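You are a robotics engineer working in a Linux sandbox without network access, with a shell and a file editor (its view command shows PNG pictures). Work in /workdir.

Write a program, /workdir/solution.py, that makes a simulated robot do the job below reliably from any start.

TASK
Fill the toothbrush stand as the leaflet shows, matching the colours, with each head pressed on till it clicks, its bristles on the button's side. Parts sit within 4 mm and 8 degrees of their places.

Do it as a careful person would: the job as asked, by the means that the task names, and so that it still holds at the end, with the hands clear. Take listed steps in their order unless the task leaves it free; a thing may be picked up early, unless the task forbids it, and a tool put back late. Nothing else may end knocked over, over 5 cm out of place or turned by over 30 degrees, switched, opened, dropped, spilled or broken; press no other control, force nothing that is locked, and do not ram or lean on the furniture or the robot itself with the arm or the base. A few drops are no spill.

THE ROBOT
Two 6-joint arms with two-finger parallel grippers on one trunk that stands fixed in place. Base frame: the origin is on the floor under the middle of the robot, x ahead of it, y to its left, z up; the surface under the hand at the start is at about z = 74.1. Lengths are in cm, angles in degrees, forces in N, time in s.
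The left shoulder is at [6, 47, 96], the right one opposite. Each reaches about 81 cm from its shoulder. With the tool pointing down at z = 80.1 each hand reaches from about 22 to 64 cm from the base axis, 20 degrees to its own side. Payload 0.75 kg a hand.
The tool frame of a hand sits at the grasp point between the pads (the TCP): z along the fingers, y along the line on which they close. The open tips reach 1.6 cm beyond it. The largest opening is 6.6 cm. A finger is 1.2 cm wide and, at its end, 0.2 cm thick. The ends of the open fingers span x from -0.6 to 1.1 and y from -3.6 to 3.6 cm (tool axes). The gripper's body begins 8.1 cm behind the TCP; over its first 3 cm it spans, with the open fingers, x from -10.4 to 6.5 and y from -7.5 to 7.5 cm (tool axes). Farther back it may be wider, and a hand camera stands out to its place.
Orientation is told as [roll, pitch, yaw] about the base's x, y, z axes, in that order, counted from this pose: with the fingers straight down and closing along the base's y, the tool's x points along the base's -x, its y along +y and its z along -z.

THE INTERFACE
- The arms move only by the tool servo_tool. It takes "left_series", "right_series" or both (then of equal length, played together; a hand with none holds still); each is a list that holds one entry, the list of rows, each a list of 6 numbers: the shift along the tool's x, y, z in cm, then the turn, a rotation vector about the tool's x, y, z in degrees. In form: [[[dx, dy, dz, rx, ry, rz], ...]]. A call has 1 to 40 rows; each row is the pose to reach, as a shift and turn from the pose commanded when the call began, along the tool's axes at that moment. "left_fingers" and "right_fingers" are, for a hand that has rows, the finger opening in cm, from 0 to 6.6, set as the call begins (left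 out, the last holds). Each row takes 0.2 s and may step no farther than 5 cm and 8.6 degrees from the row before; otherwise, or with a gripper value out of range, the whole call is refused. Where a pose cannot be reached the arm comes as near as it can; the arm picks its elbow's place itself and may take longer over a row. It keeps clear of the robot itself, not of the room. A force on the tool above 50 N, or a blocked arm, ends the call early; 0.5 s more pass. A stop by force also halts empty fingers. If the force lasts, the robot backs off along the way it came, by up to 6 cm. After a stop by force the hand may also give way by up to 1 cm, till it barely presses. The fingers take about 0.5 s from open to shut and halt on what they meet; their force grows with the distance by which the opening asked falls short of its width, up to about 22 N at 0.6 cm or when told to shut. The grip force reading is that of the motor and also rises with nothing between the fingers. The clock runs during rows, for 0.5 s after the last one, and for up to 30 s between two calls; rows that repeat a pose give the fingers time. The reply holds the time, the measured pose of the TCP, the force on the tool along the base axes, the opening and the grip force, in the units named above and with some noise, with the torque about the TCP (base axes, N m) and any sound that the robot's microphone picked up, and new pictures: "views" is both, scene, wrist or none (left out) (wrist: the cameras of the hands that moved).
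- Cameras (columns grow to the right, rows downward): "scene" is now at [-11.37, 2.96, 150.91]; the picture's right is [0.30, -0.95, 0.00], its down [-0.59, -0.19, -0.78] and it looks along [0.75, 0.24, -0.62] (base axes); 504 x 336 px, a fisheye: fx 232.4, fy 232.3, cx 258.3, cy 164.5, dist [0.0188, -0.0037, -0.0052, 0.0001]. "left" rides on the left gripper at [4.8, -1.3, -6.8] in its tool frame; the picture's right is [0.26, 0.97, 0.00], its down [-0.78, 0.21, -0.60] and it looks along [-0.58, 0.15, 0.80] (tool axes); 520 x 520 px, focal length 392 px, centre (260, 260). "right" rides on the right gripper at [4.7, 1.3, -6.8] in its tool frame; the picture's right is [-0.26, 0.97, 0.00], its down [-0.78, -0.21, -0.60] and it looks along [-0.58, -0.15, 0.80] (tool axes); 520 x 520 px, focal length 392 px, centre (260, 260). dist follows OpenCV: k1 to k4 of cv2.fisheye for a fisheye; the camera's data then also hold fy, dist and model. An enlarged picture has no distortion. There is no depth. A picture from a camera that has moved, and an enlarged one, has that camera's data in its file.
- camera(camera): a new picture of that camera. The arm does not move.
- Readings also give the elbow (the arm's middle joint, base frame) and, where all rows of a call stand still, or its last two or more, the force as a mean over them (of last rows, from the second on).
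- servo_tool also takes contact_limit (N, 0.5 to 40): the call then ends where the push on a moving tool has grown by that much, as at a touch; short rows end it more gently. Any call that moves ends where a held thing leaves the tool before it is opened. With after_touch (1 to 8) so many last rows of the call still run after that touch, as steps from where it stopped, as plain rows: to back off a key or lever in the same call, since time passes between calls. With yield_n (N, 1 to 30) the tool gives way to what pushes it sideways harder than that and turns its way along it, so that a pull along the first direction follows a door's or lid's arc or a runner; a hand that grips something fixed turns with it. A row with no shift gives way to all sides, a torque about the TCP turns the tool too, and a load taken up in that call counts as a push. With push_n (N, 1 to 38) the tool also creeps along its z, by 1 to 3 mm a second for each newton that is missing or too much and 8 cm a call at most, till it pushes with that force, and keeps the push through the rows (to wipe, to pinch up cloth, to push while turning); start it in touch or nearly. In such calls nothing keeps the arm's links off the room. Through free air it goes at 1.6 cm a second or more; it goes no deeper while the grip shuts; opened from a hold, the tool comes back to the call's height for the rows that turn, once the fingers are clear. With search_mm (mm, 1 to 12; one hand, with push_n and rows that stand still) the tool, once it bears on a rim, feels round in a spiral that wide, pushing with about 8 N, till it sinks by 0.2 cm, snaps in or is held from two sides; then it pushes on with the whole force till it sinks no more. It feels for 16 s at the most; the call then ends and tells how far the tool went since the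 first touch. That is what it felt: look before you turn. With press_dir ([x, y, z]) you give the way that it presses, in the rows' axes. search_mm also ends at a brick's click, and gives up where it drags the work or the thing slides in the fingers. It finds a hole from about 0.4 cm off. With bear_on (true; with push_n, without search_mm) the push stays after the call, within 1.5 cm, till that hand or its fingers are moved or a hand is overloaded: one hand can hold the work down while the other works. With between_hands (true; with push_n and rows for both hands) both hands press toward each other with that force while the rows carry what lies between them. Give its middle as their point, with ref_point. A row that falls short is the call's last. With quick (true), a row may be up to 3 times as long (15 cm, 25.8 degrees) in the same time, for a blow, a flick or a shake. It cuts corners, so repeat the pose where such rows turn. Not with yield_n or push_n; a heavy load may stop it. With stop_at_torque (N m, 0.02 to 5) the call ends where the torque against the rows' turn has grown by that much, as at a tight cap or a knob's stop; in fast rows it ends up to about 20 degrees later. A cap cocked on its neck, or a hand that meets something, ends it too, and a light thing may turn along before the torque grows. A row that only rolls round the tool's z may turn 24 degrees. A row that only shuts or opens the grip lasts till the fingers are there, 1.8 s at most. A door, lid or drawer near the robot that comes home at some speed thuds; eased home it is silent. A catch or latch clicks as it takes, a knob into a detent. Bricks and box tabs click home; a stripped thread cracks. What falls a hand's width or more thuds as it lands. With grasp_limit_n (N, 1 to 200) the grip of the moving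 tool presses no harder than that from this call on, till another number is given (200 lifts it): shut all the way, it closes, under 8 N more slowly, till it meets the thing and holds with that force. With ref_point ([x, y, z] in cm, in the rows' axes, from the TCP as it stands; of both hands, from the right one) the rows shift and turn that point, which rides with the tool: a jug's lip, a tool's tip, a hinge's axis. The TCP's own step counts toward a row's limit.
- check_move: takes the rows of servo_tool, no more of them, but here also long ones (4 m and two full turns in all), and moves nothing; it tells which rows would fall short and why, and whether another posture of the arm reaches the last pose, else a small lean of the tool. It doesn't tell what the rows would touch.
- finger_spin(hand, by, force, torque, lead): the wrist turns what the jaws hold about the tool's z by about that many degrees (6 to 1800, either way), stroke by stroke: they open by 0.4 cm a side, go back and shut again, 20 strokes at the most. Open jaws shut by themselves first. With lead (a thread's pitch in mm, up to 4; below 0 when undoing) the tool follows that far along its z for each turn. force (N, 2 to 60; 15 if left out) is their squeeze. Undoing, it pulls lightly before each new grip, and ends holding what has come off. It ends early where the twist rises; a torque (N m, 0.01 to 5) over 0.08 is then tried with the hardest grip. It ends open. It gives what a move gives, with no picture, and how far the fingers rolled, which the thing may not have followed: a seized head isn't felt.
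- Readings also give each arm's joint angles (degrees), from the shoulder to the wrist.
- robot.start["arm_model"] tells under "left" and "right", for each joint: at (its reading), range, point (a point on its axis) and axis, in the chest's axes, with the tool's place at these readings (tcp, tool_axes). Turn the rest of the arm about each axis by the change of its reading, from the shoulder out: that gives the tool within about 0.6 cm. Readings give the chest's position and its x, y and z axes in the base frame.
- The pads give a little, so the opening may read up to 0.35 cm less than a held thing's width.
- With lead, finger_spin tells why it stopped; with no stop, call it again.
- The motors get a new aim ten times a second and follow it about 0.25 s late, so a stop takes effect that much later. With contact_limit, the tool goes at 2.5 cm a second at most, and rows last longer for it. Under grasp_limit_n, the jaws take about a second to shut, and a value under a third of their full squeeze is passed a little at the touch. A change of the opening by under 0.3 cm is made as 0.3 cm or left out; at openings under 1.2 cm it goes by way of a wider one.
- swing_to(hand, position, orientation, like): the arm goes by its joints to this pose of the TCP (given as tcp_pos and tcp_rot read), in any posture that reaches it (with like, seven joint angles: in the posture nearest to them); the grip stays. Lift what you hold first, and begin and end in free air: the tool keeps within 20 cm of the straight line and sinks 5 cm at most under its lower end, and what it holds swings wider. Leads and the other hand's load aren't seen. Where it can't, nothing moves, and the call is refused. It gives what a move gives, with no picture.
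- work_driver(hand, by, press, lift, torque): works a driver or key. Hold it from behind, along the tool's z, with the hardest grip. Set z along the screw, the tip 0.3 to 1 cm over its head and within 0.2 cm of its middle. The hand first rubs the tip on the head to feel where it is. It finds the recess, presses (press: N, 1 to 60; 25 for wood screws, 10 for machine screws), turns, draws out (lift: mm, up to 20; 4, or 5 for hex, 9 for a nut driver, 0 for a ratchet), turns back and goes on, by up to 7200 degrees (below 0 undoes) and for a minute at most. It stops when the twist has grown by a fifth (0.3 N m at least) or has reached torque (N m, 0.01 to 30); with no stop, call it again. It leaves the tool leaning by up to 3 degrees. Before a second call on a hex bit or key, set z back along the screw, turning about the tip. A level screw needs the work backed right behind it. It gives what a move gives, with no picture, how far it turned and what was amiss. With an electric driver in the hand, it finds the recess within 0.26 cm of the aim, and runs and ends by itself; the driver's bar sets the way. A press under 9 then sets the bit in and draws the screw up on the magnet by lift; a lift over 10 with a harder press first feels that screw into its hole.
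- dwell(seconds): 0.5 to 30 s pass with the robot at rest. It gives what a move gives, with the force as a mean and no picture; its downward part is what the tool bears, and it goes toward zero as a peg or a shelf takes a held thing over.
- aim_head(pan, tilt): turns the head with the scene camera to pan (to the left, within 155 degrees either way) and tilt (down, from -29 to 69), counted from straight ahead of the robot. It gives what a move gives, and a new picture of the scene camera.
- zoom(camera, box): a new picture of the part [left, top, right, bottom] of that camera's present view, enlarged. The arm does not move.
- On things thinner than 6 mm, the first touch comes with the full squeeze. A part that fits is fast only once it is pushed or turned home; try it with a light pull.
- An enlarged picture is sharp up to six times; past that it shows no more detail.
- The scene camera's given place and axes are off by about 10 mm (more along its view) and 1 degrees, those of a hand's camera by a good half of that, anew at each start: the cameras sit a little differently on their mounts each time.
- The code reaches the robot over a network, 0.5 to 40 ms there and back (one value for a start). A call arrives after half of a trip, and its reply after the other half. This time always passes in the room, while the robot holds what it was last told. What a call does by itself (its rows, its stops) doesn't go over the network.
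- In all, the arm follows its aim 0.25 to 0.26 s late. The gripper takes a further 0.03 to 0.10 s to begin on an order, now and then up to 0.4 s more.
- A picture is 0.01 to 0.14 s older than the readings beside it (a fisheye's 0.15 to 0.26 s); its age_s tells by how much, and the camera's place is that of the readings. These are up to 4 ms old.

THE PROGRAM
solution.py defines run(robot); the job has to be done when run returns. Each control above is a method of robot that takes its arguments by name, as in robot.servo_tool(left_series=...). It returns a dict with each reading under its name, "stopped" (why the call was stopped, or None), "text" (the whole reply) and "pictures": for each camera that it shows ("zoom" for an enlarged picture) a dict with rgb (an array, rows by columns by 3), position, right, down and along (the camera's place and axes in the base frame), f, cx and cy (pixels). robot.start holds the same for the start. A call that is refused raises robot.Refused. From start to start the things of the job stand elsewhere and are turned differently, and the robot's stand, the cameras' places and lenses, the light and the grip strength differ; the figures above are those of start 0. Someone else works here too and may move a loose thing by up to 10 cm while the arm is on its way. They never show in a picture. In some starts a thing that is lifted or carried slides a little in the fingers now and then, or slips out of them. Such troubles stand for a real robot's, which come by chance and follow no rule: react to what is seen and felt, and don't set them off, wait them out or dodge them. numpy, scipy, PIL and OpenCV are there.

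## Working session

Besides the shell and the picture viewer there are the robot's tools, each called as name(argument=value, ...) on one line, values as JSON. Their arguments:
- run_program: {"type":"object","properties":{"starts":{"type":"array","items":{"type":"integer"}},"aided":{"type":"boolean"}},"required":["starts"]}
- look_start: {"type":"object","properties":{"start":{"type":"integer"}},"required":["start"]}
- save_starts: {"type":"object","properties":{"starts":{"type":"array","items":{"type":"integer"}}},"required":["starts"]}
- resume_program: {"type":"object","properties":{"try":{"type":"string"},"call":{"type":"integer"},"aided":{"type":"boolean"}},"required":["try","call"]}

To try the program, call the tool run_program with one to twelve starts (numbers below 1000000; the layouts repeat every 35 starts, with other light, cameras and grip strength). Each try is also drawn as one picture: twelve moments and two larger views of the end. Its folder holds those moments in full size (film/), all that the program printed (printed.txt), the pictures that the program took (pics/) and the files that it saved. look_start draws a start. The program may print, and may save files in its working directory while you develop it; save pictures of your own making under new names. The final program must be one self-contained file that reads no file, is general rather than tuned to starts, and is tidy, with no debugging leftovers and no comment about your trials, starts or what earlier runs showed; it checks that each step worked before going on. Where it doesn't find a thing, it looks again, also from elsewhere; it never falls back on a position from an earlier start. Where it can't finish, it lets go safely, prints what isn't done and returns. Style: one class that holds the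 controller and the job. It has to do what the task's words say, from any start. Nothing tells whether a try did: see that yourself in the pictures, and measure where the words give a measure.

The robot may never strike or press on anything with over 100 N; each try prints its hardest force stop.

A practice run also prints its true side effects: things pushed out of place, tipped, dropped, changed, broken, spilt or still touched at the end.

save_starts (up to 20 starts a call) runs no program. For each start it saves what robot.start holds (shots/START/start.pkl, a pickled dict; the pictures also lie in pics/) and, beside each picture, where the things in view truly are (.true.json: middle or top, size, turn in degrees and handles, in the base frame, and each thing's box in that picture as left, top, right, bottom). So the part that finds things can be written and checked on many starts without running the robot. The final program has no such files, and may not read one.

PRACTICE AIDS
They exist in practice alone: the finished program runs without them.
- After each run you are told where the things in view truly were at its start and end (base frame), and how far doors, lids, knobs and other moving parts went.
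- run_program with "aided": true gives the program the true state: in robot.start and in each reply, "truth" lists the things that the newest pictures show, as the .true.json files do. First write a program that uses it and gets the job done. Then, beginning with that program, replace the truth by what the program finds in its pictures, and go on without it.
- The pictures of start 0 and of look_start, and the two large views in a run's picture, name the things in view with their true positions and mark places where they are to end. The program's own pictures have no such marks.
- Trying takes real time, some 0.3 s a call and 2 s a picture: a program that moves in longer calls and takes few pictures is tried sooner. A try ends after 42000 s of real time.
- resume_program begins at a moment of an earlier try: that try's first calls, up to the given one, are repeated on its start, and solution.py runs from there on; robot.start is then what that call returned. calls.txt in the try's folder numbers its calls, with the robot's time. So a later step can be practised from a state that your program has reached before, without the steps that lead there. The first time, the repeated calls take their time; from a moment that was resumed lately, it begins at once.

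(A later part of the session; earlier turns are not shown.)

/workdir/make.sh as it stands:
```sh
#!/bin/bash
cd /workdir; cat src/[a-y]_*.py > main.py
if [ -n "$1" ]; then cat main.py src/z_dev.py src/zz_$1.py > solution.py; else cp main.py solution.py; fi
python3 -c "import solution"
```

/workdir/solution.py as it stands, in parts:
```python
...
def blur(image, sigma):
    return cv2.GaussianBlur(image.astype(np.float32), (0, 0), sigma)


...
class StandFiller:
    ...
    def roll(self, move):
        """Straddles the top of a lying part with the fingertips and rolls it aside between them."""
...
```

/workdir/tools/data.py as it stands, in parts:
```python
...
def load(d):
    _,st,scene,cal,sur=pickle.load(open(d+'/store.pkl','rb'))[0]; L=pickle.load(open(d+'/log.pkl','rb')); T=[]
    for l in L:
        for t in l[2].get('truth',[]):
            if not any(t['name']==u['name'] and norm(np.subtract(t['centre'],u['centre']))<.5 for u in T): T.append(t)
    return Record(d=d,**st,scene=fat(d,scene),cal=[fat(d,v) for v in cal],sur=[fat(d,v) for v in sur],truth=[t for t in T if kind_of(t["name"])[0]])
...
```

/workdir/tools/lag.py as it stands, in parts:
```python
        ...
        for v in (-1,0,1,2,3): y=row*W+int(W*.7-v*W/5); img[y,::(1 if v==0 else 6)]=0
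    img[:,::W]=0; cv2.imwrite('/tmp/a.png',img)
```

resume_program(try="038_start630", call=619)

```text
start 630: the program ran to its end; ended at 1182 s after 115 calls; force stops 0; side effects: none; picture: runs/041_start630/film.png
truly, at the start (base frame, cm): blue toothbrush handle middle [44.9, -21.7, 82.4], turned -96.0 degrees; brush head cover middle [35.4, 33.7, 79.8], turned 146.0 degrees; pink toothbrush handle middle [48.6, 16.0, 82.4], turned -96.0 degrees; pink marker ring middle [34.8, -16.2, 75.4], turned 46.0 degrees; brush head cover middle [55.3, -22.9, 78.9], turned -6.0 degrees; green toothbrush handle middle [45.4, -16.6, 82.4], turned -96.0 degrees; green marker ring middle [30.9, 7.7, 75.4], turned 138.0 degrees; brush head cover middle [59.1, 22.6, 78.9], turned -144.0 degrees; yellow toothbrush handle middle [49.2, 21.1, 82.4], turned -96.0 degrees; yellow marker ring middle [32.9, 11.9, 75.4], turned -63.0 degrees; brush head cover middle [24.4, -13.4, 78.9], turned -162.0 degrees; mint toothpaste tube middle [33.8, 39.2, 80.5], turned -11.0 degrees; dental floss dispenser middle [27.4, -33.7, 77.4], turned 51.0 degrees; sand timer middle [59.4, 36.9, 78.1], turned 92.0 degrees; tooth mug middle [40.2, -37.6, 78.3], turned -32.0 degrees; new brush head middle [34.9, 17.4, 78.4], turned -96.0 degrees
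truly, at the end (base frame, cm): blue toothbrush handle middle [41.7, 10.0, 82.9], turned -97.0 degrees; blue marker ring middle [41.7, 10.1, 88.0], turned -145.0 degrees; brush head cover middle [35.5, 33.7, 79.8], turned 146.0 degrees; pink toothbrush handle middle [41.0, 3.5, 82.9], turned -95.0 degrees; pink marker ring middle [41.1, 3.5, 88.0], turned -63.0 degrees; brush head cover middle [55.3, -22.9, 78.9], turned -6.0 degrees; green toothbrush handle middle [40.5, -2.9, 82.9], turned -98.0 degrees; green marker ring middle [40.5, -2.9, 88.0], turned 116.0 degrees; brush head cover middle [59.1, 22.6, 78.9], turned -144.0 degrees; yellow toothbrush handle middle [39.7, -9.3, 82.9], turned -96.0 degrees; yellow marker ring middle [39.7, -9.2, 88.0], turned -69.0 degrees; brush head cover middle [24.4, -13.4, 78.9], turned -162.0 degrees; mint toothpaste tube middle [47.7, 9.3, 81.9], turned 84.0 degrees; dental floss dispenser middle [47.0, 3.0, 77.9], turned -12.0 degrees; sand timer middle [46.4, -3.6, 79.5], turned 46.0 degrees; tooth mug middle [45.7, -9.8, 79.2], turned -85.0 degrees
Trying again: no place within reach for the blue ring.
Trying again: no place within reach for the blue ring.
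Trying again: no place within reach for the blue ring.
#0 1010s CARRY blue ring left cost 6.5 grip h0.8 tilt 105 from [31.14 17.55 74.95] tilt 93.4 yaw -137
#16 1036s TROUBLE RuntimeError: no place within reach for the blue ring
#20 1047s  put None [44.94 26.53 76.12] tilt 146.4 yaw 166
#42 1070s TROU no move
#70 1133s detect 9 views: blue ring [45.45 25.86 74.92] tilt 2.2 yaw -0
#70 1133s CARRY blue ring left cost 0.2 grip h2.0 tilt 18 from [45.45 25.86 74.92] tilt 2.2 yaw -0
#85 1152s  put 0 [42.13 10.36 87.47] tilt 0.0 yaw -21
#102 1172s  SITS blue ring True [-0.01  0.04 -0.02  0.07  0.11  0.01]
```

```bash
cd /workdir; ./make.sh; awk 'length>120' main.py; cmp solution.py main.py && wc -l solution.py; diff exp/solution_037.py solution.py; python3 -m pyflakes solution.py 2>&1 | head -5
```

```text
1933 solution.py
344c344
< TIP_GRIPS = {'tube': 5.0, 'floss': 3.3, 'timer': 6.6, 'mug': 6.1, 'handle': 9.0, 'head': 3.3, 'cover': 8.2}
---
> TIP_GRIPS = {'tube': 5.0, 'floss': 3.3, 'timer': 6.6, 'mug': 6.1, 'handle': 9.0, 'ring': 0.4, 'head': 3.3, 'cover': 8.2}
362a363,364
> # Ways in which a ring may lie flat, lean on something or stand on its edge.
> LEANS = np.concatenate([[np.eye(4)], turn(Z, HEADINGS[::4]) @ turn(Y, 45), turn(Z, HEADINGS[:12:3]) @ turn(Y, 90)])
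1241a1244
>                 self.tell_lean(part, views)
1289a1293,1295
>     def turned_over(self, part):
>         return part.pose @ shift(part.shape.height * UP) @ turn(X, 180)
> 
1294c1300
<         turned = part.pose @ shift(part.shape.height * UP) @ turn(X, 180)
---
>         turned = self.turned_over(part)
1298a1305,1309
>     def tell_lean(self, part, views):
>         """Tries all ways in which a ring may lean, since from afar they look much alike."""
>         if part.kind == 'ring':
>             self.measure(part, views, rivals=shift(self.middle(part)) @ LEANS @ shift(0, 0, -part.shape.height / 2))
> 
1335a1347,1357
>     def spots_as_held(self, arm):
>         """Places on the mat for the held part as it now leans, no lower than the fingers allow."""
>         part, tool, balls = arm.load, self.tool(arm), hand_balls(self.opening_for(arm.load))
>         part.pose = tool @ arm.hold
>         lowest = min(apply(part.pose, part.shape.corners)[:, Z].min(),
>                      (apply(tool, balls[:, :3])[:, Z] - balls[:, 3]).min() - 0.3)
>         leaning = turn(Z, HEADINGS[::3]) @ shift(*-self.middle(part)[:2], -lowest) @ part.pose
>         spots = [shift(*spot.pose[:2, 3], self.mat_top) for spot in self.free_spots(part)[:8]]
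>         return [Record(pose=pose, depth=0.0, hole=None, left=np.where(HEADINGS == 0, 0.3 * rank, np.inf))
>                 for rank, spot in enumerate(spots) for pose in spot @ leaning]
> 
1351,1352c1373,1375
<         if part.searches > 1 and part.kind in TIP_GRIPS:
<             styles = np.vstack([usual, grid(np.linspace(0.7, TIP_GRIPS[part.kind], 3), [0.3], [1.15])])
---
>         if part.searches > 1:
>             highest = TIP_GRIPS[part.kind]
>             styles = np.vstack([usual, grid(np.linspace(min(0.7, highest), highest, 3), [0.3], [1.15])])
1480c1503
<         Tells whether the views show it there.
---
>         Tells whether the views show it there.  A ring's ends are alike, so its lower one counts as its foot.
1497a1521,1522
>             if part.kind == 'ring' and part.pose[Z, Z] < -0.3:
>                 part.pose = self.turned_over(part)
1502c1527,1528
<         views = self.close_ups(part)
---
>         views, before = self.close_ups(part), part.pose
>         self.tell_lean(part, views)
1506c1532,1533
<         if self.tell_ends(part, views) or self.tell_front(part, views):
---
>         swung = norm(untwist(inv(before) @ part.pose)[3:]) > 30
>         if self.tell_ends(part, views) or self.tell_front(part, views) or swung:
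1831c1858
<         """Draws the hand back after a mishap, stands on the mat what it still holds, and parks it."""
---
>         """Draws the hand back after a mishap, sets on the mat what it still holds, and parks it."""
1842c1869,1870
<                     self.put(arm, self.destination(arm, self.free_spots(arm.load)), by_sight=attempt == 0)
---
>                     spots = self.free_spots(arm.load) if attempt < 2 else self.spots_as_held(arm)
>                     self.put(arm, self.destination(arm, spots), by_sight=attempt == 0)
python3.13: No module named pyflakes
```

run_program(starts=[647,649,650,652,654,656,657,659,660,662,663,665])

```text
start 647: the program ran to its end; ended at 1878 s after 1162 calls; force stops 0; side effects: none; picture: runs/042_start647/film.png
truly, at the start (base frame, cm): blue toothbrush handle middle [50.6, -30.8, 82.3], turned -96.0 degrees; blue marker ring middle [50.0, 11.1, 74.9], turned -122.0 degrees; brush head cover middle [31.8, 21.1, 75.0], turned -100.0 degrees; pink toothbrush handle middle [54.4, 8.6, 82.3], turned -96.0 degrees; pink marker ring middle [43.6, -23.6, 74.9], turned 39.0 degrees; brush head cover middle [35.2, -34.1, 79.5], turned 132.0 degrees; green toothbrush handle middle [51.1, -25.4, 82.3], turned -96.0 degrees; green marker ring middle [37.8, 6.4, 74.9], turned 39.0 degrees; brush head cover middle [28.9, -8.7, 75.0], turned 88.0 degrees; yellow toothbrush handle middle [54.9, 14.0, 82.3], turned -96.0 degrees; yellow marker ring middle [38.9, -11.2, 74.9], turned -89.0 degrees; brush head cover middle [32.1, -39.3, 79.5], turned 143.0 degrees; mint toothpaste tube middle [56.4, 26.9, 81.2], turned 27.0 degrees; dental floss dispenser middle [30.1, -12.9, 76.1], turned -146.0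 degrees; sand timer middle [32.9, 15.8, 75.1], turned -97.0 degrees; tooth mug middle [66.1, -41.0, 77.5], turned -154.0 degrees
truly, at the end (base frame, cm): blue toothbrush handle middle [47.1, 2.3, 82.8], turned -97.0 degrees; blue marker ring middle [47.2, 2.3, 88.1], turned -69.0 degrees; brush head cover middle [47.2, 2.4, 91.3], turned 63.0 degrees; pink toothbrush handle middle [46.6, -4.3, 82.8], turned -95.0 degrees; pink marker ring middle [46.5, -4.3, 88.1], turned -55.0 degrees; brush head cover middle [45.8, -11.1, 91.3], turned 165.0 degrees; green toothbrush handle middle [45.9, -11.1, 82.8], turned -97.0 degrees; green marker ring middle [45.9, -11.1, 88.1], turned 18.0 degrees; brush head cover middle [45.2, -17.8, 91.3], turned -44.0 degrees; yellow toothbrush handle middle [45.1, -17.8, 82.8], turned -96.0 degrees; yellow marker ring middle [45.1, -17.8, 88.1], turned -7.0 degrees; brush head cover middle [46.5, -4.3, 91.3], turned 63.0 degrees; mint toothpaste tube middle [53.4, 1.7, 81.7], turned 85.0 degrees; dental floss dispenser middle [52.6, -5.0, 77.5], turned 160.0 degrees; sand timer middle [52.0, -11.7, 79.2], turned 4.0 degrees; tooth mug middle [51.4, -18.5, 78.9], turned 161.0 degrees
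The stand is filled.

start 649: the program ran to its end; ended at 1760 s after 1162 calls; force stops 0; side effects: none; picture: runs/042_start649/film.png
truly, at the start (base frame, cm): blue toothbrush handle middle [47.7, -28.2, 81.4], turned -87.0 degrees; blue marker ring middle [29.7, 0.6, 74.5], turned 129.0 degrees; brush head cover middle [45.5, 30.0, 78.9], turned -125.0 degrees; pink toothbrush handle middle [45.4, 11.1, 81.4], turned -87.0 degrees; pink marker ring middle [30.4, -13.0, 74.5], turned 89.0 degrees; brush head cover middle [41.3, -41.8, 78.9], turned 173.0 degrees; green toothbrush handle middle [47.4, -22.8, 81.4], turned -87.0 degrees; green marker ring middle [31.7, -7.4, 74.5], turned -135.0 degrees; brush head cover middle [52.8, 19.9, 78.0], turned -157.0 degrees; yellow toothbrush handle middle [45.1, 16.5, 81.4], turned -87.0 degrees; yellow marker ring middle [30.9, -18.6, 74.5], turned -152.0 degrees; brush head cover middle [42.9, -30.3, 78.9], turned -175.0 degrees; mint toothpaste tube middle [35.3, 15.8, 80.4], turned -84.0 degrees; dental floss dispenser middle [32.3, -42.5, 76.5], turned -121.0 degrees; sand timer middle [31.6, 28.1, 78.1], turned 110.0 degrees; tooth mug middle [62.5, -34.3, 76.9], turned -161.0 degrees
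truly, at the end (base frame, cm): blue toothbrush handle middle [39.4, 3.3, 81.9], turned -86.0 degrees; blue marker ring middle [39.4, 3.3, 87.0], turned 131.0 degrees; brush head cover middle [40.7, -15.6, 89.9], turned -136.0 degrees; pink toothbrush handle middle [39.8, -3.1, 81.9], turned -87.0 degrees; pink marker ring middle [39.8, -3.0, 87.0], turned 93.0 degrees; brush head cover middle [40.3, -9.3, 89.9], turned -142.0 degrees; green toothbrush handle middle [40.2, -9.3, 81.9], turned -87.0 degrees; green marker ring middle [40.2, -9.3, 87.0], turned -112.0 degrees; brush head cover middle [39.8, -3.1, 89.9], turned 155.0 degrees; yellow toothbrush handle middle [40.6, -15.7, 81.9], turned -87.0 degrees; yellow marker ring middle [40.6, -15.7, 87.0], turned -42.0 degrees; brush head cover middle [39.3, 3.3, 89.9], turned -154.0 degrees; mint toothpaste tube middle [45.4, 3.6, 80.9], turned -88.0 degrees; dental floss dispenser middle [45.8, -2.6, 77.0], turned -93.0 degrees; sand timer middle [46.0, -8.9, 78.6], turned -174.0 degrees; tooth mug middle [46.4, -15.4, 78.3], turned 130.0 degrees
The stand is filled.

start 650: the program ran to its end; ended at 1969 s after 1243 calls; force stops 0; side effects: none; picture: runs/042_start650/film.png
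truly, at the start (base frame, cm): blue toothbrush handle middle [54.6, -30.0, 82.0], turned -86.0 degrees; blue marker ring middle [39.4, -5.5, 75.1], turned -86.0 degrees; brush head cover middle [59.7, -1.9, 78.6], turned 55.0 degrees; pink toothbrush handle middle [51.6, 8.9, 82.0], turned -86.0 degrees; pink marker ring middle [37.1, -11.1, 75.1], turned -76.0 degrees; brush head cover middle [32.6, -23.7, 78.6], turned -104.0 degrees; green toothbrush handle middle [54.2, -24.7, 82.0], turned -86.0 degrees; green marker ring middle [40.5, -10.1, 75.1], turned -103.0 degrees; brush head cover middle [28.4, 11.2, 78.6], turned -128.0 degrees; yellow toothbrush handle middle [51.2, 14.2, 82.0], turned -86.0 degrees; yellow marker ring middle [40.2, -19.6, 75.1], turned 155.0 degrees; brush head cover middle [32.1, -37.4, 78.6], turned -92.0 degrees; mint toothpaste tube middle [30.9, -6.9, 80.2], turned -134.0 degrees; dental floss dispenser middle [39.8, -40.4, 77.1], turned 6.0 degrees; sand timer middle [62.8, 30.7, 77.8], turned -93.0 degrees; tooth mug middle [47.9, -29.4, 78.4], turned -173.0 degrees
truly, at the end (base frame, cm): blue toothbrush handle middle [46.0, 1.1, 82.5], turned -86.0 degrees; blue marker ring middle [46.0, 1.1, 87.6], turned -114.0 degrees; brush head cover middle [45.9, 1.2, 90.5], turned 3.0 degrees; pink toothbrush handle middle [46.5, -5.3, 82.5], turned -86.0 degrees; pink marker ring middle [46.5, -5.3, 87.6], turned -61.0 degrees; brush head cover middle [46.9, -11.6, 90.5], turned -56.0 degrees; green toothbrush handle middle [46.9, -11.6, 82.5], turned -85.0 degrees; green marker ring middle [46.9, -11.7, 87.6], turned -77.0 degrees; brush head cover middle [46.5, -5.2, 90.5], turned 169.0 degrees; yellow toothbrush handle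 middle [47.4, -17.8, 82.5], turned -87.0 degrees; yellow marker ring middle [47.4, -17.8, 87.6], turned 177.0 degrees; brush head cover middle [47.5, -17.8, 90.5], turned -41.0 degrees; mint toothpaste tube middle [51.8, 1.5, 81.5], turned -87.0 degrees; dental floss dispenser middle [52.3, -4.8, 77.6], turned -22.0 degrees; sand timer middle [52.8, -11.1, 79.2], turned -107.0 degrees; tooth mug middle [53.3, -17.5, 78.9], turned 137.0 degrees
Trying again: the cover needs another grip.
The stand is filled.

start 652: the program ran to its end; ended at 1763 s after 1181 calls; force stops 0; side effects: none; picture: runs/042_start652/film.png
truly, at the start (base frame, cm): blue toothbrush handle middle [54.0, -24.2, 82.8], turned -96.0 degrees; blue marker ring middle [40.0, -13.5, 75.4], turned 45.0 degrees; brush head cover middle [43.8, 32.9, 80.1], turned 135.0 degrees; pink toothbrush handle middle [58.2, 15.2, 82.8], turned -96.0 degrees; pink marker ring middle [51.2, 14.8, 75.4], turned -105.0 degrees; brush head cover middle [50.4, -38.2, 80.1], turned 31.0 degrees; green toothbrush handle middle [54.5, -18.9, 82.8], turned -96.0 degrees; green marker ring middle [38.9, 9.3, 75.0], turned -96.0 degrees; brush head cover middle [71.4, 26.6, 79.2], turned 75.0 degrees; yellow toothbrush handle middle [58.8, 20.5, 82.8], turned -96.0 degrees; yellow marker ring middle [43.8, 3.6, 75.4], turned 169.0 degrees; brush head cover middle [63.0, -8.1, 79.2], turned -19.0 degrees; mint toothpaste tube middle [56.1, 26.9, 81.8], turned 36.0 degrees; dental floss dispenser middle [67.3, -31.0, 76.6], turned 139.0 degrees; sand timer middle [76.4, 24.4, 78.3], turned -14.0 degrees; tooth mug middle [31.9, -28.1, 78.0], turned -1.0 degrees
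truly, at the end (base frame, cm): blue toothbrush handle middle [51.1, 9.0, 83.3], turned -98.0 degrees; blue marker ring middle [51.0, 9.0, 88.7], turned 71.0 degrees; brush head cover middle [50.3, 2.3, 91.8], turned 77.0 degrees; pink toothbrush handle middle [50.3, 2.3, 83.3], turned -96.0 degrees; pink marker ring middle [50.3, 2.4, 88.7], turned -22.0 degrees; brush head cover middle [49.6, -4.4, 91.8], turned 46.0 degrees; green toothbrush handle middle [49.6, -4.4, 83.3], turned -97.0 degrees; green marker ring middle [49.6, -4.4, 88.7], turned 20.0 degrees; brush head cover middle [51.1, 9.0, 91.8], turned 52.0 degrees; yellow toothbrush handle middle [48.9, -11.2, 83.3], turned -95.0 degrees; yellow marker ring middle [48.9, -11.2, 88.7], turned 178.0 degrees; brush head cover middle [49.0, -11.1, 91.8], turned -29.0 degrees; mint toothpaste tube middle [57.2, 8.4, 82.3], turned 84.0 degrees; dental floss dispenser middle [56.6, 1.7, 78.0], turned 153.0 degrees; sand timer middle [55.8, -5.3, 79.7], turned -33.0 degrees; tooth mug middle [55.0, -11.9, 79.5], turned -36.0 degrees
The stand is filled.

start 654: the program ran to its end; ended at 2436 s after 1512 calls; force stops 0; side effects: none; picture: runs/042_start654/film.png
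truly, at the start (base frame, cm): blue toothbrush handle middle [46.0, -30.1, 82.5], turned -100.0 degrees; blue marker ring middle [43.3, 9.0, 75.4], turned 99.0 degrees; brush head cover middle [59.1, 5.8, 79.0], turned -47.0 degrees; pink toothbrush handle middle [52.7, 8.5, 82.5], turned -100.0 degrees; pink marker ring middle [36.4, -11.9, 75.4], turned -99.0 degrees; brush head cover middle [53.4, -33.2, 79.0], turned 78.0 degrees; green toothbrush handle middle [46.9, -24.8, 82.5], turned -100.0 degrees; green marker ring middle [47.8, 10.7, 75.4], turned 161.0 degrees; brush head cover middle [31.4, 19.3, 79.0], turned 119.0 degrees; yellow toothbrush handle middle [53.6, 13.8, 82.5], turned -100.0 degrees; yellow marker ring middle [37.6, 2.5, 75.4], turned 32.0 degrees; brush head cover middle [35.9, -31.6, 79.9], turned 78.0 degrees; mint toothpaste tube middle [54.9, 18.7, 81.5], turned 141.0 degrees; dental floss dispenser middle [25.1, -25.1, 76.0], turned 73.0 degrees; sand timer middle [72.4, 21.6, 78.2], turned 75.0 degrees; tooth mug middle [41.3, -42.4, 78.8], turned -5.0 degrees
truly, at the end (base frame, cm): blue toothbrush handle middle [45.2, 2.5, 83.0], turned -93.0 degrees; blue marker ring middle [45.1, 2.5, 88.2], turned -172.0 degrees; brush head cover middle [41.9, -16.6, 91.2], turned -19.0 degrees; pink toothbrush handle middle [44.1, -3.8, 83.0], turned -99.0 degrees; pink marker ring middle [44.1, -3.8, 88.2], turned -93.0 degrees; brush head cover middle [42.9, -10.2, 91.2], turned 135.0 degrees; green toothbrush handle middle [42.9, -10.3, 83.0], turned -99.0 degrees; green marker ring middle [42.9, -10.2, 88.2], turned -153.0 degrees; brush head cover middle [45.2, 2.5, 91.2], turned 82.0 degrees; yellow toothbrush handle middle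 [41.9, -16.6, 83.0], turned -100.0 degrees; yellow marker ring middle [41.9, -16.6, 88.2], turned 37.0 degrees; brush head cover middle [44.2, -3.8, 91.2], turned 119.0 degrees; mint toothpaste tube middle [51.1, 1.5, 82.0], turned -101.0 degrees; dental floss dispenser middle [50.1, -4.8, 77.9], turned -105.0 degrees; sand timer middle [48.9, -11.4, 79.6], turned 59.0 degrees; tooth mug middle [47.7, -17.8, 79.3], turned -59.0 degrees
Trying again: the left arm stopped early (stopped in row 18 (left hand): the held thing left the tool; the commanded pose is now the measured one).
Trying again: the timer is turned another way.
Trying again: the timer is turned another way.
Trying again: the timer is turned another way.
Trying again: the timer is turned another way.
The stand is filled.

start 656: the program ran to its end; ended at 1951 s after 1223 calls; force stops 0; side effects: none; picture: runs/042_start656/film.png
truly, at the start (base frame, cm): blue toothbrush handle middle [45.3, -34.0, 82.2], turned -98.0 degrees; brush head cover middle [53.7, 24.8, 78.7], turned -156.0 degrees; pink toothbrush handle middle [50.5, 3.2, 82.2], turned -98.0 degrees; pink marker ring middle [39.2, -31.1, 75.2], turned -97.0 degrees; brush head cover middle [51.1, -46.6, 78.7], turned 129.0 degrees; green toothbrush handle middle [46.0, -29.0, 82.2], turned -98.0 degrees; brush head cover middle [42.0, 13.4, 79.6], turned 49.0 degrees; yellow toothbrush handle middle [51.2, 8.2, 82.2], turned -98.0 degrees; yellow marker ring middle [41.4, 5.0, 75.2], turned 132.0 degrees; brush head cover middle [27.1, -5.3, 78.7], turned 146.0 degrees; mint toothpaste tube middle [30.4, 11.1, 80.3], turned -62.0 degrees; dental floss dispenser middle [57.7, -39.9, 76.3], turned -45.0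 degrees; sand timer middle [51.4, 19.2, 78.8], turned -157.0 degrees; tooth mug middle [32.9, -48.2, 78.1], turned 112.0 degrees; new brush head middle [36.3, 5.1, 78.2], turned -98.0 degrees; new brush head middle [37.0, 10.2, 78.2], turned -98.0 degrees
truly, at the end (base frame, cm): blue toothbrush handle middle [43.3, -2.4, 82.7], turned -98.0 degrees; blue marker ring middle [43.2, -2.4, 87.8], turned -112.0 degrees; brush head cover middle [43.2, -2.4, 90.8], turned 161.0 degrees; pink toothbrush handle middle [42.4, -8.8, 82.7], turned -98.0 degrees; pink marker ring middle [42.4, -8.7, 87.8], turned -89.0 degrees; brush head cover middle [42.4, -8.7, 90.8], turned -167.0 degrees; green toothbrush handle middle [41.5, -15.2, 82.7], turned -96.0 degrees; green marker ring middle [41.5, -15.2, 87.8], turned -21.0 degrees; brush head cover middle [40.5, -21.5, 90.8], turned 27.0 degrees; yellow toothbrush handle middle [40.6, -21.5, 82.7], turned -99.0 degrees; yellow marker ring middle [40.6, -21.5, 87.8], turned 171.0 degrees; brush head cover middle [41.4, -15.1, 90.8], turned 142.0 degrees; mint toothpaste tube middle [49.1, -3.2, 81.7], turned -97.0 degrees; dental floss dispenser middle [48.2, -9.6, 77.7], turned -10.0 degrees; sand timer middle [47.3, -15.9, 79.3], turned -166.0 degrees; tooth mug middle [46.5, -22.3, 79.0], turned 100.0 degrees
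Trying again: the blue ring is not where it was.
The stand is filled.

start 657: the program ran to its end; ended at 2029 s after 1245 calls; force stops 0; side effects: none; picture: runs/042_start657/film.png
truly, at the start (base frame, cm): blue toothbrush handle middle [54.0, -33.3, 82.6], turned -87.0 degrees; blue marker ring middle [44.0, -31.6, 75.7], turned 26.0 degrees; brush head cover middle [29.7, -7.7, 75.7], turned 90.0 degrees; pink toothbrush handle middle [52.2, 6.6, 82.6], turned -87.0 degrees; pink marker ring middle [36.5, -21.8, 75.7], turned 2.0 degrees; brush head cover middle [70.7, -37.4, 79.1], turned 178.0 degrees; green toothbrush handle middle [53.8, -27.8, 82.6], turned -87.0 degrees; green marker ring middle [41.6, 6.1, 75.7], turned 9.0 degrees; brush head cover middle [57.8, 10.1, 79.1], turned 26.0 degrees; yellow toothbrush handle middle [51.9, 12.0, 82.6], turned -87.0 degrees; yellow marker ring middle [40.7, -17.1, 75.7], turned -28.0 degrees; brush head cover middle [50.1, -47.3, 80.0], turned 47.0 degrees; mint toothpaste tube middle [49.0, 18.4, 81.6], turned -143.0 degrees; dental floss dispenser middle [49.0, -39.8, 77.6], turned -141.0 degrees; sand timer middle [32.4, -16.8, 78.3], turned -60.0 degrees; tooth mug middle [32.9, -38.7, 78.1], turned 126.0 degrees
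truly, at the end (base frame, cm): blue toothbrush handle middle [46.3, -1.3, 83.1], turned -88.0 degrees; blue marker ring middle [46.2, -1.3, 88.1], turned -67.0 degrees; brush head cover middle [47.2, -20.3, 91.0], turned -24.0 degrees; pink toothbrush handle middle [46.6, -7.6, 83.1], turned -89.0 degrees; pink marker ring middle [46.6, -7.6, 88.1], turned 3.0 degrees; brush head cover middle [46.5, -7.6, 91.0], turned 178.0 degrees; green toothbrush handle middle [46.9, -14.0, 83.1], turned -87.0 degrees; green marker ring middle [46.9, -13.9, 88.1], turned 91.0 degrees; brush head cover middle [46.3, -1.3, 91.0], turned 9.0 degrees; yellow toothbrush handle middle [47.2, -20.3, 83.1], turned -88.0 degrees; yellow marker ring middle [47.2, -20.4, 88.1], turned -8.0 degrees; brush head cover middle [46.9, -14.0, 91.0], turned 126.0 degrees; mint toothpaste tube middle [52.0, -1.1, 82.1], turned -87.0 degrees; dental floss dispenser middle [52.4, -7.4, 78.1], turned -108.0 degrees; tooth mug middle [53.0, -20.1, 79.5], turned 66.0 degrees; new brush head middle [46.5, -7.7, 92.0], turned -88.0 degrees
Trying again: the mug is not where it was.
The stand is filled.

start 659: the program ran to its end; ended at 1813 s after 1183 calls; force stops 0; side effects: none; picture: runs/042_start659/film.png
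truly, at the start (base frame, cm): blue toothbrush handle middle [57.5, -23.0, 82.4], turned -82.0 degrees; blue marker ring middle [41.9, -10.7, 74.9], turned -73.0 degrees; brush head cover middle [69.0, 28.3, 78.7], turned -90.0 degrees; pink toothbrush handle middle [52.1, 15.2, 82.4], turned -82.0 degrees; pink marker ring middle [37.1, -3.1, 74.9], turned 66.0 degrees; brush head cover middle [46.2, -31.5, 79.6], turned -155.0 degrees; green toothbrush handle middle [56.8, -17.8, 82.4], turned -82.0 degrees; green marker ring middle [35.1, 9.9, 74.9], turned 27.0 degrees; brush head cover middle [58.1, 23.2, 78.7], turned 96.0 degrees; yellow toothbrush handle middle [51.4, 20.4, 82.4], turned -82.0 degrees; yellow marker ring middle [50.3, -18.7, 74.9], turned 42.0 degrees; brush head cover middle [32.9, -14.5, 78.7], turned -71.0 degrees; mint toothpaste tube middle [60.5, 30.5, 80.4], turned 174.0 degrees; dental floss dispenser middle [37.2, -33.2, 75.4], turned 90.0 degrees; sand timer middle [29.0, 12.4, 77.8], turned -147.0 degrees; tooth mug middle [64.8, -24.1, 77.6], turned -109.0 degrees
truly, at the end (base frame, cm): blue toothbrush handle middle [46.5, 8.0, 82.9], turned -83.0 degrees; blue marker ring middle [46.5, 8.0, 88.4], turned 14.0 degrees; brush head cover middle [46.5, 8.0, 91.6], turned -109.0 degrees; pink toothbrush handle middle [47.4, 1.3, 82.9], turned -81.0 degrees; pink marker ring middle [47.5, 1.3, 88.4], turned 74.0 degrees; brush head cover middle [48.5, -5.6, 91.6], turned -173.0 degrees; green toothbrush handle middle [48.4, -5.6, 82.9], turned -83.0 degrees; green marker ring middle [48.4, -5.5, 88.4], turned 5.0 degrees; brush head cover middle [49.3, -12.4, 91.6], turned 74.0 degrees; yellow toothbrush handle middle [49.4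, -12.4, 82.9], turned -83.0 degrees; yellow marker ring middle [49.4, -12.4, 88.4], turned -40.0 degrees; brush head cover middle [47.5, 1.3, 91.6], turned -59.0 degrees; mint toothpaste tube middle [52.8, 9.0, 81.8], turned -82.0 degrees; dental floss dispenser middle [53.7, 2.0, 77.5], turned -80.0 degrees; tooth mug middle [55.6, -11.6, 79.0], turned 166.0 degrees; new brush head middle [47.3, 1.3, 92.6], turned -82.0 degrees
The stand is filled.

start 660: the program ran to its end; ended at 1785 s after 1141 calls; force stops 0; side effects: none; picture: runs/042_start660/film.png
truly, at the start (base frame, cm): blue toothbrush handle middle [52.5, -27.9, 81.7], turned -85.0 degrees; blue marker ring middle [31.7, -8.4, 74.4], turned -91.0 degrees; brush head cover middle [57.0, -0.2, 78.3], turned -77.0 degrees; pink toothbrush handle middle [49.4, 11.2, 81.7], turned -85.0 degrees; pink marker ring middle [42.6, -24.1, 74.9], turned -158.0 degrees; brush head cover middle [59.7, -30.4, 78.3], turned 38.0 degrees; green toothbrush handle middle [52.1, -22.6, 81.7], turned -85.0 degrees; green marker ring middle [33.2, 2.9, 74.9], turned 40.0 degrees; brush head cover middle [69.1, 19.2, 78.3], turned 121.0 degrees; yellow toothbrush handle middle [49.0, 16.5, 81.7], turned -85.0 degrees; yellow marker ring middle [47.3, -25.1, 74.9], turned 172.0 degrees; brush head cover middle [37.9, -42.2, 79.2], turned -46.0 degrees; mint toothpaste tube middle [41.7, 25.2, 80.7], turned -123.0 degrees; dental floss dispenser middle [30.2, -15.5, 76.0], turned -15.0 degrees; sand timer middle [34.2, 20.6, 78.4], turned -175.0 degrees; tooth mug middle [54.9, -40.2, 78.2], turned 67.0 degrees
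truly, at the end (base frame, cm): blue toothbrush handle middle [43.6, 3.2, 82.2], turned -85.0 degrees; blue marker ring middle [43.6, 3.1, 87.1], turned 27.0 degrees; brush head cover middle [45.2, -15.5, 90.0], turned -114.0 degrees; pink toothbrush handle middle [44.2, -3.0, 82.2], turned -86.0 degrees; pink marker ring middle [44.2, -3.0, 87.1], turned 113.0 degrees; brush head cover middle [44.2, -3.0, 90.0], turned 38.0 degrees; green toothbrush handle middle [44.7, -9.3, 82.2], turned -86.0 degrees; green marker ring middle [44.7, -9.3, 87.1], turned 32.0 degrees; brush head cover middle [43.7, 3.1, 90.0], turned 108.0 degrees; yellow toothbrush handle middle [45.2, -15.6, 82.2], turned -86.0 degrees; yellow marker ring middle [45.2, -15.6, 87.1], turned 149.0 degrees; brush head cover middle [44.7, -9.2, 90.0], turned 16.0 degrees; mint toothpaste tube middle [49.4, 3.6, 81.2], turned -83.0 degrees; dental floss dispenser middle [49.9, -2.7, 77.3], turned 32.0 degrees; sand timer middle [50.5, -8.9, 78.9], turned 101.0 degrees; tooth mug middle [50.8, -15.1, 78.7], turned 24.0 degrees
Trying again: the mug is not where it was.
The stand is filled.

start 662: the program ran to its end; ended at 2182 s after 1363 calls; force stops 0; side effects: none; picture: runs/042_start662/film.png
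truly, at the start (base frame, cm): blue toothbrush handle middle [57.1, -40.2, 82.4], turned -84.0 degrees; blue marker ring middle [34.8, -2.3, 74.7], turned -84.0 degrees; brush head cover middle [51.4, 13.3, 79.7], turned -108.0 degrees; pink toothbrush handle middle [53.4, -2.3, 82.4], turned -84.0 degrees; pink marker ring middle [49.9, -1.7, 75.2], turned -90.0 degrees; brush head cover middle [68.8, -50.3, 75.3], turned -84.0 degrees; green toothbrush handle middle [56.6, -35.1, 82.4], turned -84.0 degrees; brush head cover middle [38.6, 6.8, 79.7], turned 163.0 degrees; yellow toothbrush handle middle [52.8, 2.8, 82.4], turned -84.0 degrees; yellow marker ring middle [42.4, -16.1, 75.2], turned 68.0 degrees; brush head cover middle [61.7, -15.7, 78.9], turned 18.0 degrees; mint toothpaste tube middle [40.1, 14.8, 81.4], turned 167.0 degrees; dental floss dispenser middle [37.7, -44.0, 76.4], turned -130.0 degrees; sand timer middle [59.9, 0.7, 78.0], turned -60.0 degrees; tooth mug middle [36.4, -32.5, 77.8], turned 84.0 degrees; new brush head middle [39.6, -3.7, 78.2], turned -84.0 degrees
truly, at the end (base frame, cm): blue toothbrush handle middle [47.7, -9.3, 82.9], turned -85.0 degrees; blue marker ring middle [47.7, -9.3, 88.2], turned -165.0 degrees; brush head cover middle [47.7, -9.4, 91.2], turned 176.0 degrees; pink toothbrush handle middle [48.4, -16.1, 82.9], turned -85.0 degrees; pink marker ring middle [48.4, -16.1, 88.2], turned -21.0 degrees; brush head cover middle [49.6, -29.2, 91.2], turned 48.0 degrees; green toothbrush handle middle [49.0, -22.6, 82.9], turned -84.0 degrees; green marker ring middle [49.0, -22.7, 88.2], turned -14.0 degrees; brush head cover middle [48.9, -22.6, 91.2], turned 117.0 degrees; yellow toothbrush handle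 middle [49.7, -29.2, 82.9], turned -85.0 degrees; yellow marker ring middle [49.7, -29.2, 88.2], turned 87.0 degrees; brush head cover middle [48.4, -16.0, 91.2], turned 0.0 degrees; mint toothpaste tube middle [53.8, -8.7, 81.9], turned 93.0 degrees; dental floss dispenser middle [54.4, -15.4, 77.7], turned -93.0 degrees; sand timer middle [55.1, -22.1, 79.4], turned -173.0 degrees; tooth mug middle [55.7, -28.7, 79.1], turned 35.0 degrees
Trying again: the mug is not where it was.
The stand is filled.

start 663: the program ran to its end; ended at 2775 s after 1826 calls; force stops 0; side effects: none; picture: runs/042_start663/film.png
truly, at the start (base frame, cm): blue toothbrush handle middle [59.7, -24.0, 82.7], turned -78.0 degrees; blue marker ring middle [54.0, -21.0, 75.3], turned -76.0 degrees; brush head cover middle [63.8, -9.1, 79.1], turned -174.0 degrees; pink toothbrush handle middle [51.5, 14.2, 82.7], turned -78.0 degrees; pink marker ring middle [42.2, 11.8, 75.3], turned -152.0 degrees; brush head cover middle [47.0, -33.4, 79.9], turned 9.0 degrees; green toothbrush handle middle [58.6, -18.8, 82.7], turned -78.0 degrees; green marker ring middle [40.3, -16.5, 75.3], turned -72.0 degrees; brush head cover middle [32.5, 1.6, 79.1], turned -77.0 degrees; yellow toothbrush handle middle [50.4, 19.4, 82.7], turned -78.0 degrees; yellow marker ring middle [40.8, 0.9, 75.3], turned -177.0 degrees; brush head cover middle [34.0, -8.6, 79.1], turned -148.0 degrees; mint toothpaste tube middle [61.1, 32.2, 75.3], turned -79.0 degrees; dental floss dispenser middle [37.6, -27.4, 76.5], turned -83.0 degrees; sand timer middle [44.0, 19.8, 79.1], turned 95.0 degrees; tooth mug middle [78.0, -23.3, 78.0], turned -133.0 degrees
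truly, at the end (base frame, cm): blue toothbrush handle middle [46.6, 6.4, 83.2], turned -78.0 degrees; blue marker ring middle [46.6, 6.4, 88.6], turned -123.0 degrees; brush head cover middle [50.9, -13.5, 91.7], turned -167.0 degrees; pink toothbrush handle middle [48.0, -0.3, 83.2], turned -78.0 degrees; pink marker ring middle [48.0, -0.2, 88.6], turned -98.0 degrees; brush head cover middle [49.5, -6.9, 91.7], turned 22.0 degrees; green toothbrush handle middle [49.4, -6.9, 83.2], turned -80.0 degrees; green marker ring middle [49.4, -6.9, 88.6], turned -73.0 degrees; brush head cover middle [46.7, 6.4, 91.7], turned -65.0 degrees; yellow toothbrush handle middle [50.8, -13.5, 83.2], turned -80.0 degrees; yellow marker ring middle [50.9, -13.5, 88.6], turned -162.0 degrees; brush head cover middle [48.0, -0.2, 91.7], turned -137.0 degrees; mint toothpaste tube middle [52.7, 7.7, 82.2], turned -79.0 degrees; dental floss dispenser middle [54.2, 1.1, 77.9], turned 10.0 degrees; sand timer middle [55.5, -5.6, 79.6], turned -8.0 degrees; tooth mug middle [57.0, -12.3, 79.4], turned -128.0 degrees
Trying again: the blue ring is not where it was.
The stand is filled.

start 665: the program ran to its end; ended at 1854 s after 1173 calls; force stops 0; side effects: none; picture: runs/042_start665/film.png
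truly, at the start (base frame, cm): blue toothbrush handle middle [44.9, -21.7, 82.4], turned -96.0 degrees; brush head cover middle [35.4, 33.7, 79.8], turned 146.0 degrees; pink toothbrush handle middle [48.6, 16.0, 82.4], turned -96.0 degrees; pink marker ring middle [34.8, -16.2, 75.4], turned 46.0 degrees; brush head cover middle [55.3, -22.9, 78.9], turned -6.0 degrees; green toothbrush handle middle [45.4, -16.6, 82.4], turned -96.0 degrees; green marker ring middle [30.9, 7.7, 75.4], turned 138.0 degrees; brush head cover middle [59.1, 22.6, 78.9], turned -144.0 degrees; yellow toothbrush handle middle [49.2, 21.1, 82.4], turned -96.0 degrees; yellow marker ring middle [32.9, 11.9, 75.4], turned -63.0 degrees; brush head cover middle [24.4, -13.4, 78.9], turned -162.0 degrees; mint toothpaste tube middle [33.8, 39.2, 80.5], turned -11.0 degrees; dental floss dispenser middle [27.4, -33.7, 77.4], turned 51.0 degrees; sand timer middle [59.4, 36.9, 78.1], turned 92.0 degrees; tooth mug middle [40.2, -37.6, 78.3], turned -32.0 degrees; new brush head middle [34.9, 17.4, 78.4], turned -96.0 degrees
truly, at the end (base frame, cm): blue toothbrush handle middle [41.7, 9.9, 82.9], turned -94.0 degrees; blue marker ring middle [41.7, 9.9, 88.0], turned 75.0 degrees; brush head cover middle [39.9, -9.2, 91.0], turned 160.0 degrees; pink toothbrush handle middle [41.0, 3.5, 82.9], turned -94.0 degrees; pink marker ring middle [41.1, 3.5, 88.0], turned -17.0 degrees; brush head cover middle [41.1, 3.6, 91.0], turned 20.0 degrees; green toothbrush handle middle [40.5, -2.8, 82.9], turned -96.0 degrees; brush head cover middle [41.8, 9.8, 91.0], turned -166.0 degrees; yellow toothbrush handle middle [39.8, -9.2, 82.9], turned -95.0 degrees; yellow marker ring middle [39.8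, -9.2, 88.0], turned -71.0 degrees; brush head cover middle [40.4, -2.8, 91.0], turned -168.0 degrees; mint toothpaste tube middle [47.7, 9.3, 81.9], turned 83.0 degrees; dental floss dispenser middle [47.1, 3.1, 77.9], turned 166.0 degrees; sand timer middle [46.3, -3.4, 79.5], turned 45.0 degrees; tooth mug middle [45.7, -9.8, 79.2], turned -76.0 degrees; new brush head middle [40.9, 3.5, 92.0], turned -94.0 degrees
Trying again: the cover has slid in the fingers.
The stand is filled.
```

```bash
cd /workdir; cp solution.py exp/solution_042.py; cat > tools/endsheet.py <<'E'
import sys,glob,os,json,cv2,numpy as np
ims=[]
for d in sorted(glob.glob('/workdir/runs/%s_start*'%sys.argv[1])):
    f=sorted(glob.glob(d+'/pics/*_zoom.png'),key=lambda s:int(os.path.basename(s).split('_')[0]))[-8:]
    T=np.zeros((880,1840,3),np.float32); W=np.zeros((880,1840),np.float32)+1e-3; J=[json.load(open(p[:-3]+'json')) for p in f]
    for p,j in zip(f,J):
        im=cv2.imread(p).astype(np.float32); k=1250/j['f']; M=np.array([[k,0,920-k*j['cx']],[0,k,500-k*j['cy']]])
        T+=cv2.warpAffine(im,M,(1840,880)); W+=cv2.warpAffine(np.ones(im.shape[:2],np.float32),M,(1840,880))
    P=(T/W[...,None]).clip(0,255).astype(np.uint8); h=cv2.cvtColor(P,cv2.COLOR_BGR2HSV)
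    pink=((h[...,0]>155)|(h[...,0]<1))&(h[...,1]>70)&(h[...,2]>90); green=(abs(h[...,0].astype(int)-60)<18)&(h[...,1]>90)
    s=cv2.blur(pink.astype(np.float32),(31,61))*np.roll(cv2.blur(green.astype(np.float32),(31,61)),-90,1); y,x=np.unravel_index(s.argmax(),s.shape)
    c=cv2.getRectSubPix(P,(470,330),(float(x+45),float(y-55))); cv2.putText(c,d[-3:],(4,18),0,.6,(0,0,255),2); ims.append(cv2.resize(c,(400,281),interpolation=cv2.INTER_AREA))
ims+=[ims[0]*0]*(-len(ims)%4); cv2.imwrite('/tmp/a.png',np.vstack([np.hstack(ims[i:i+4]) for i in range(0,len(ims),4)]))
E
python3 tools/endsheet.py 042
```

```text
(no output)
```

View /tmp/a.png

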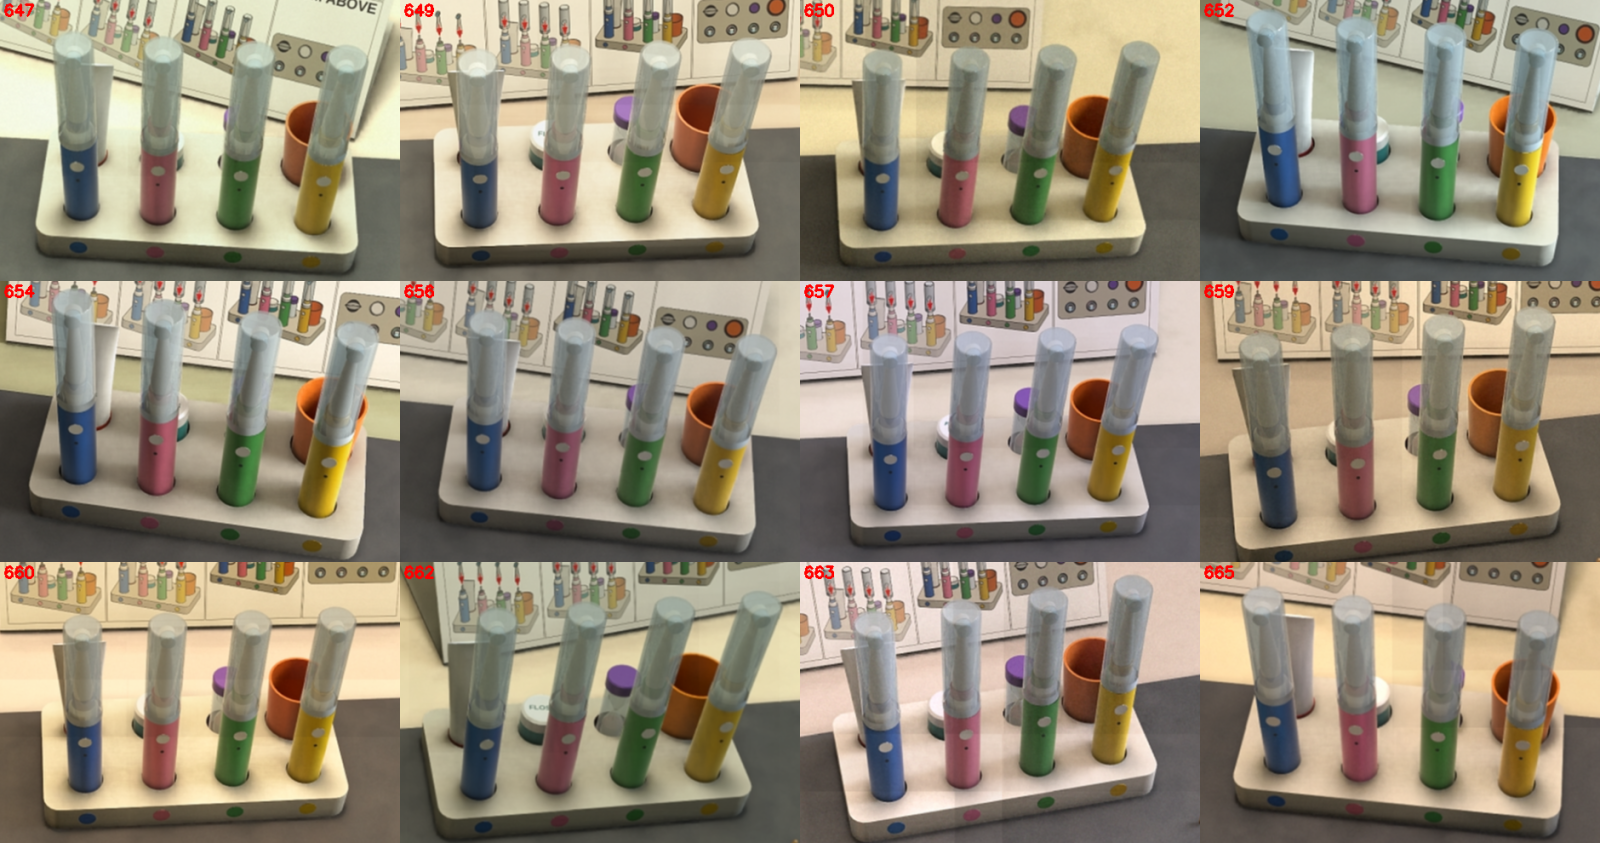

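```bash
cd /workdir; grep -n dwell runs/042_start654/calls.txt | tr '\n' ' '; python3 - <<'E'
import glob,os,cv2,numpy as np
f=sorted(glob.glob('runs/042_start654/pics/*_zoom.png'),key=lambda s:int(os.path.basename(s).split('_')[0]))[:560]
ims=[]
for p in f:
    im=cv2.imread(p); h=cv2.cvtColor(im,cv2.COLOR_BGR2HSV); m=((abs(h[...,0].astype(int)-140)<12)&(h[...,1]>90)&(h[...,2]>60)).mean()
    if m>0.014:
        c=cv2.resize(im,(150,150),interpolation=cv2.INTER_AREA); cv2.putText(c,os.path.basename(p).split('_')[0],(2,12),0,.45,(0,0,255),1); ims.append(c)
print(len(ims)); ims=ims[:60]
ims+=[ims[0]*0]*(-len(ims)%10); cv2.imwrite('/tmp/a.png',np.vstack([np.hstack(ims[i:i+10]) for i in range(0,len(ims),10)]))
E
```

```text
6:6 17.3 s dwell 94:94 233.6 s dwell 387:387 783.5 s dwell 407:407 817.8 s dwell 430:430 853.1 s dwell 530:530 1022.6 s dwell 36
```

View /tmp/a.png

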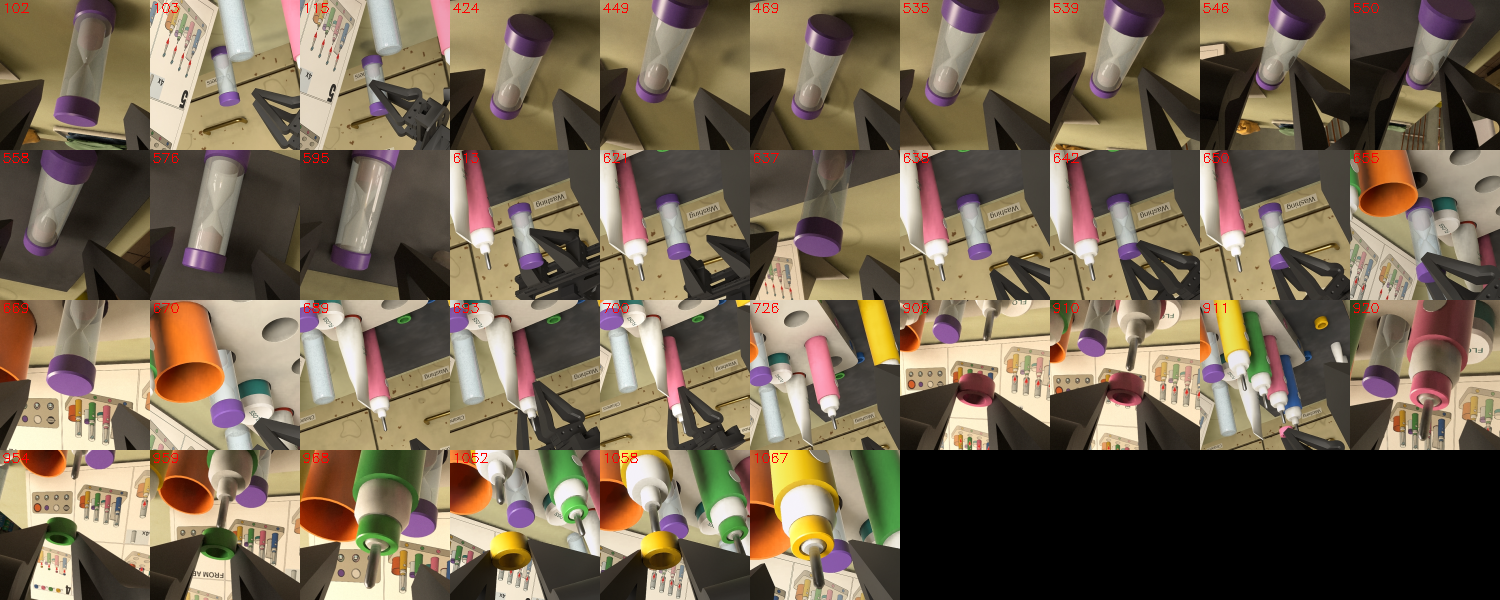

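```bash
cd /workdir; ./make.sh full
```

```text
(no output)
```

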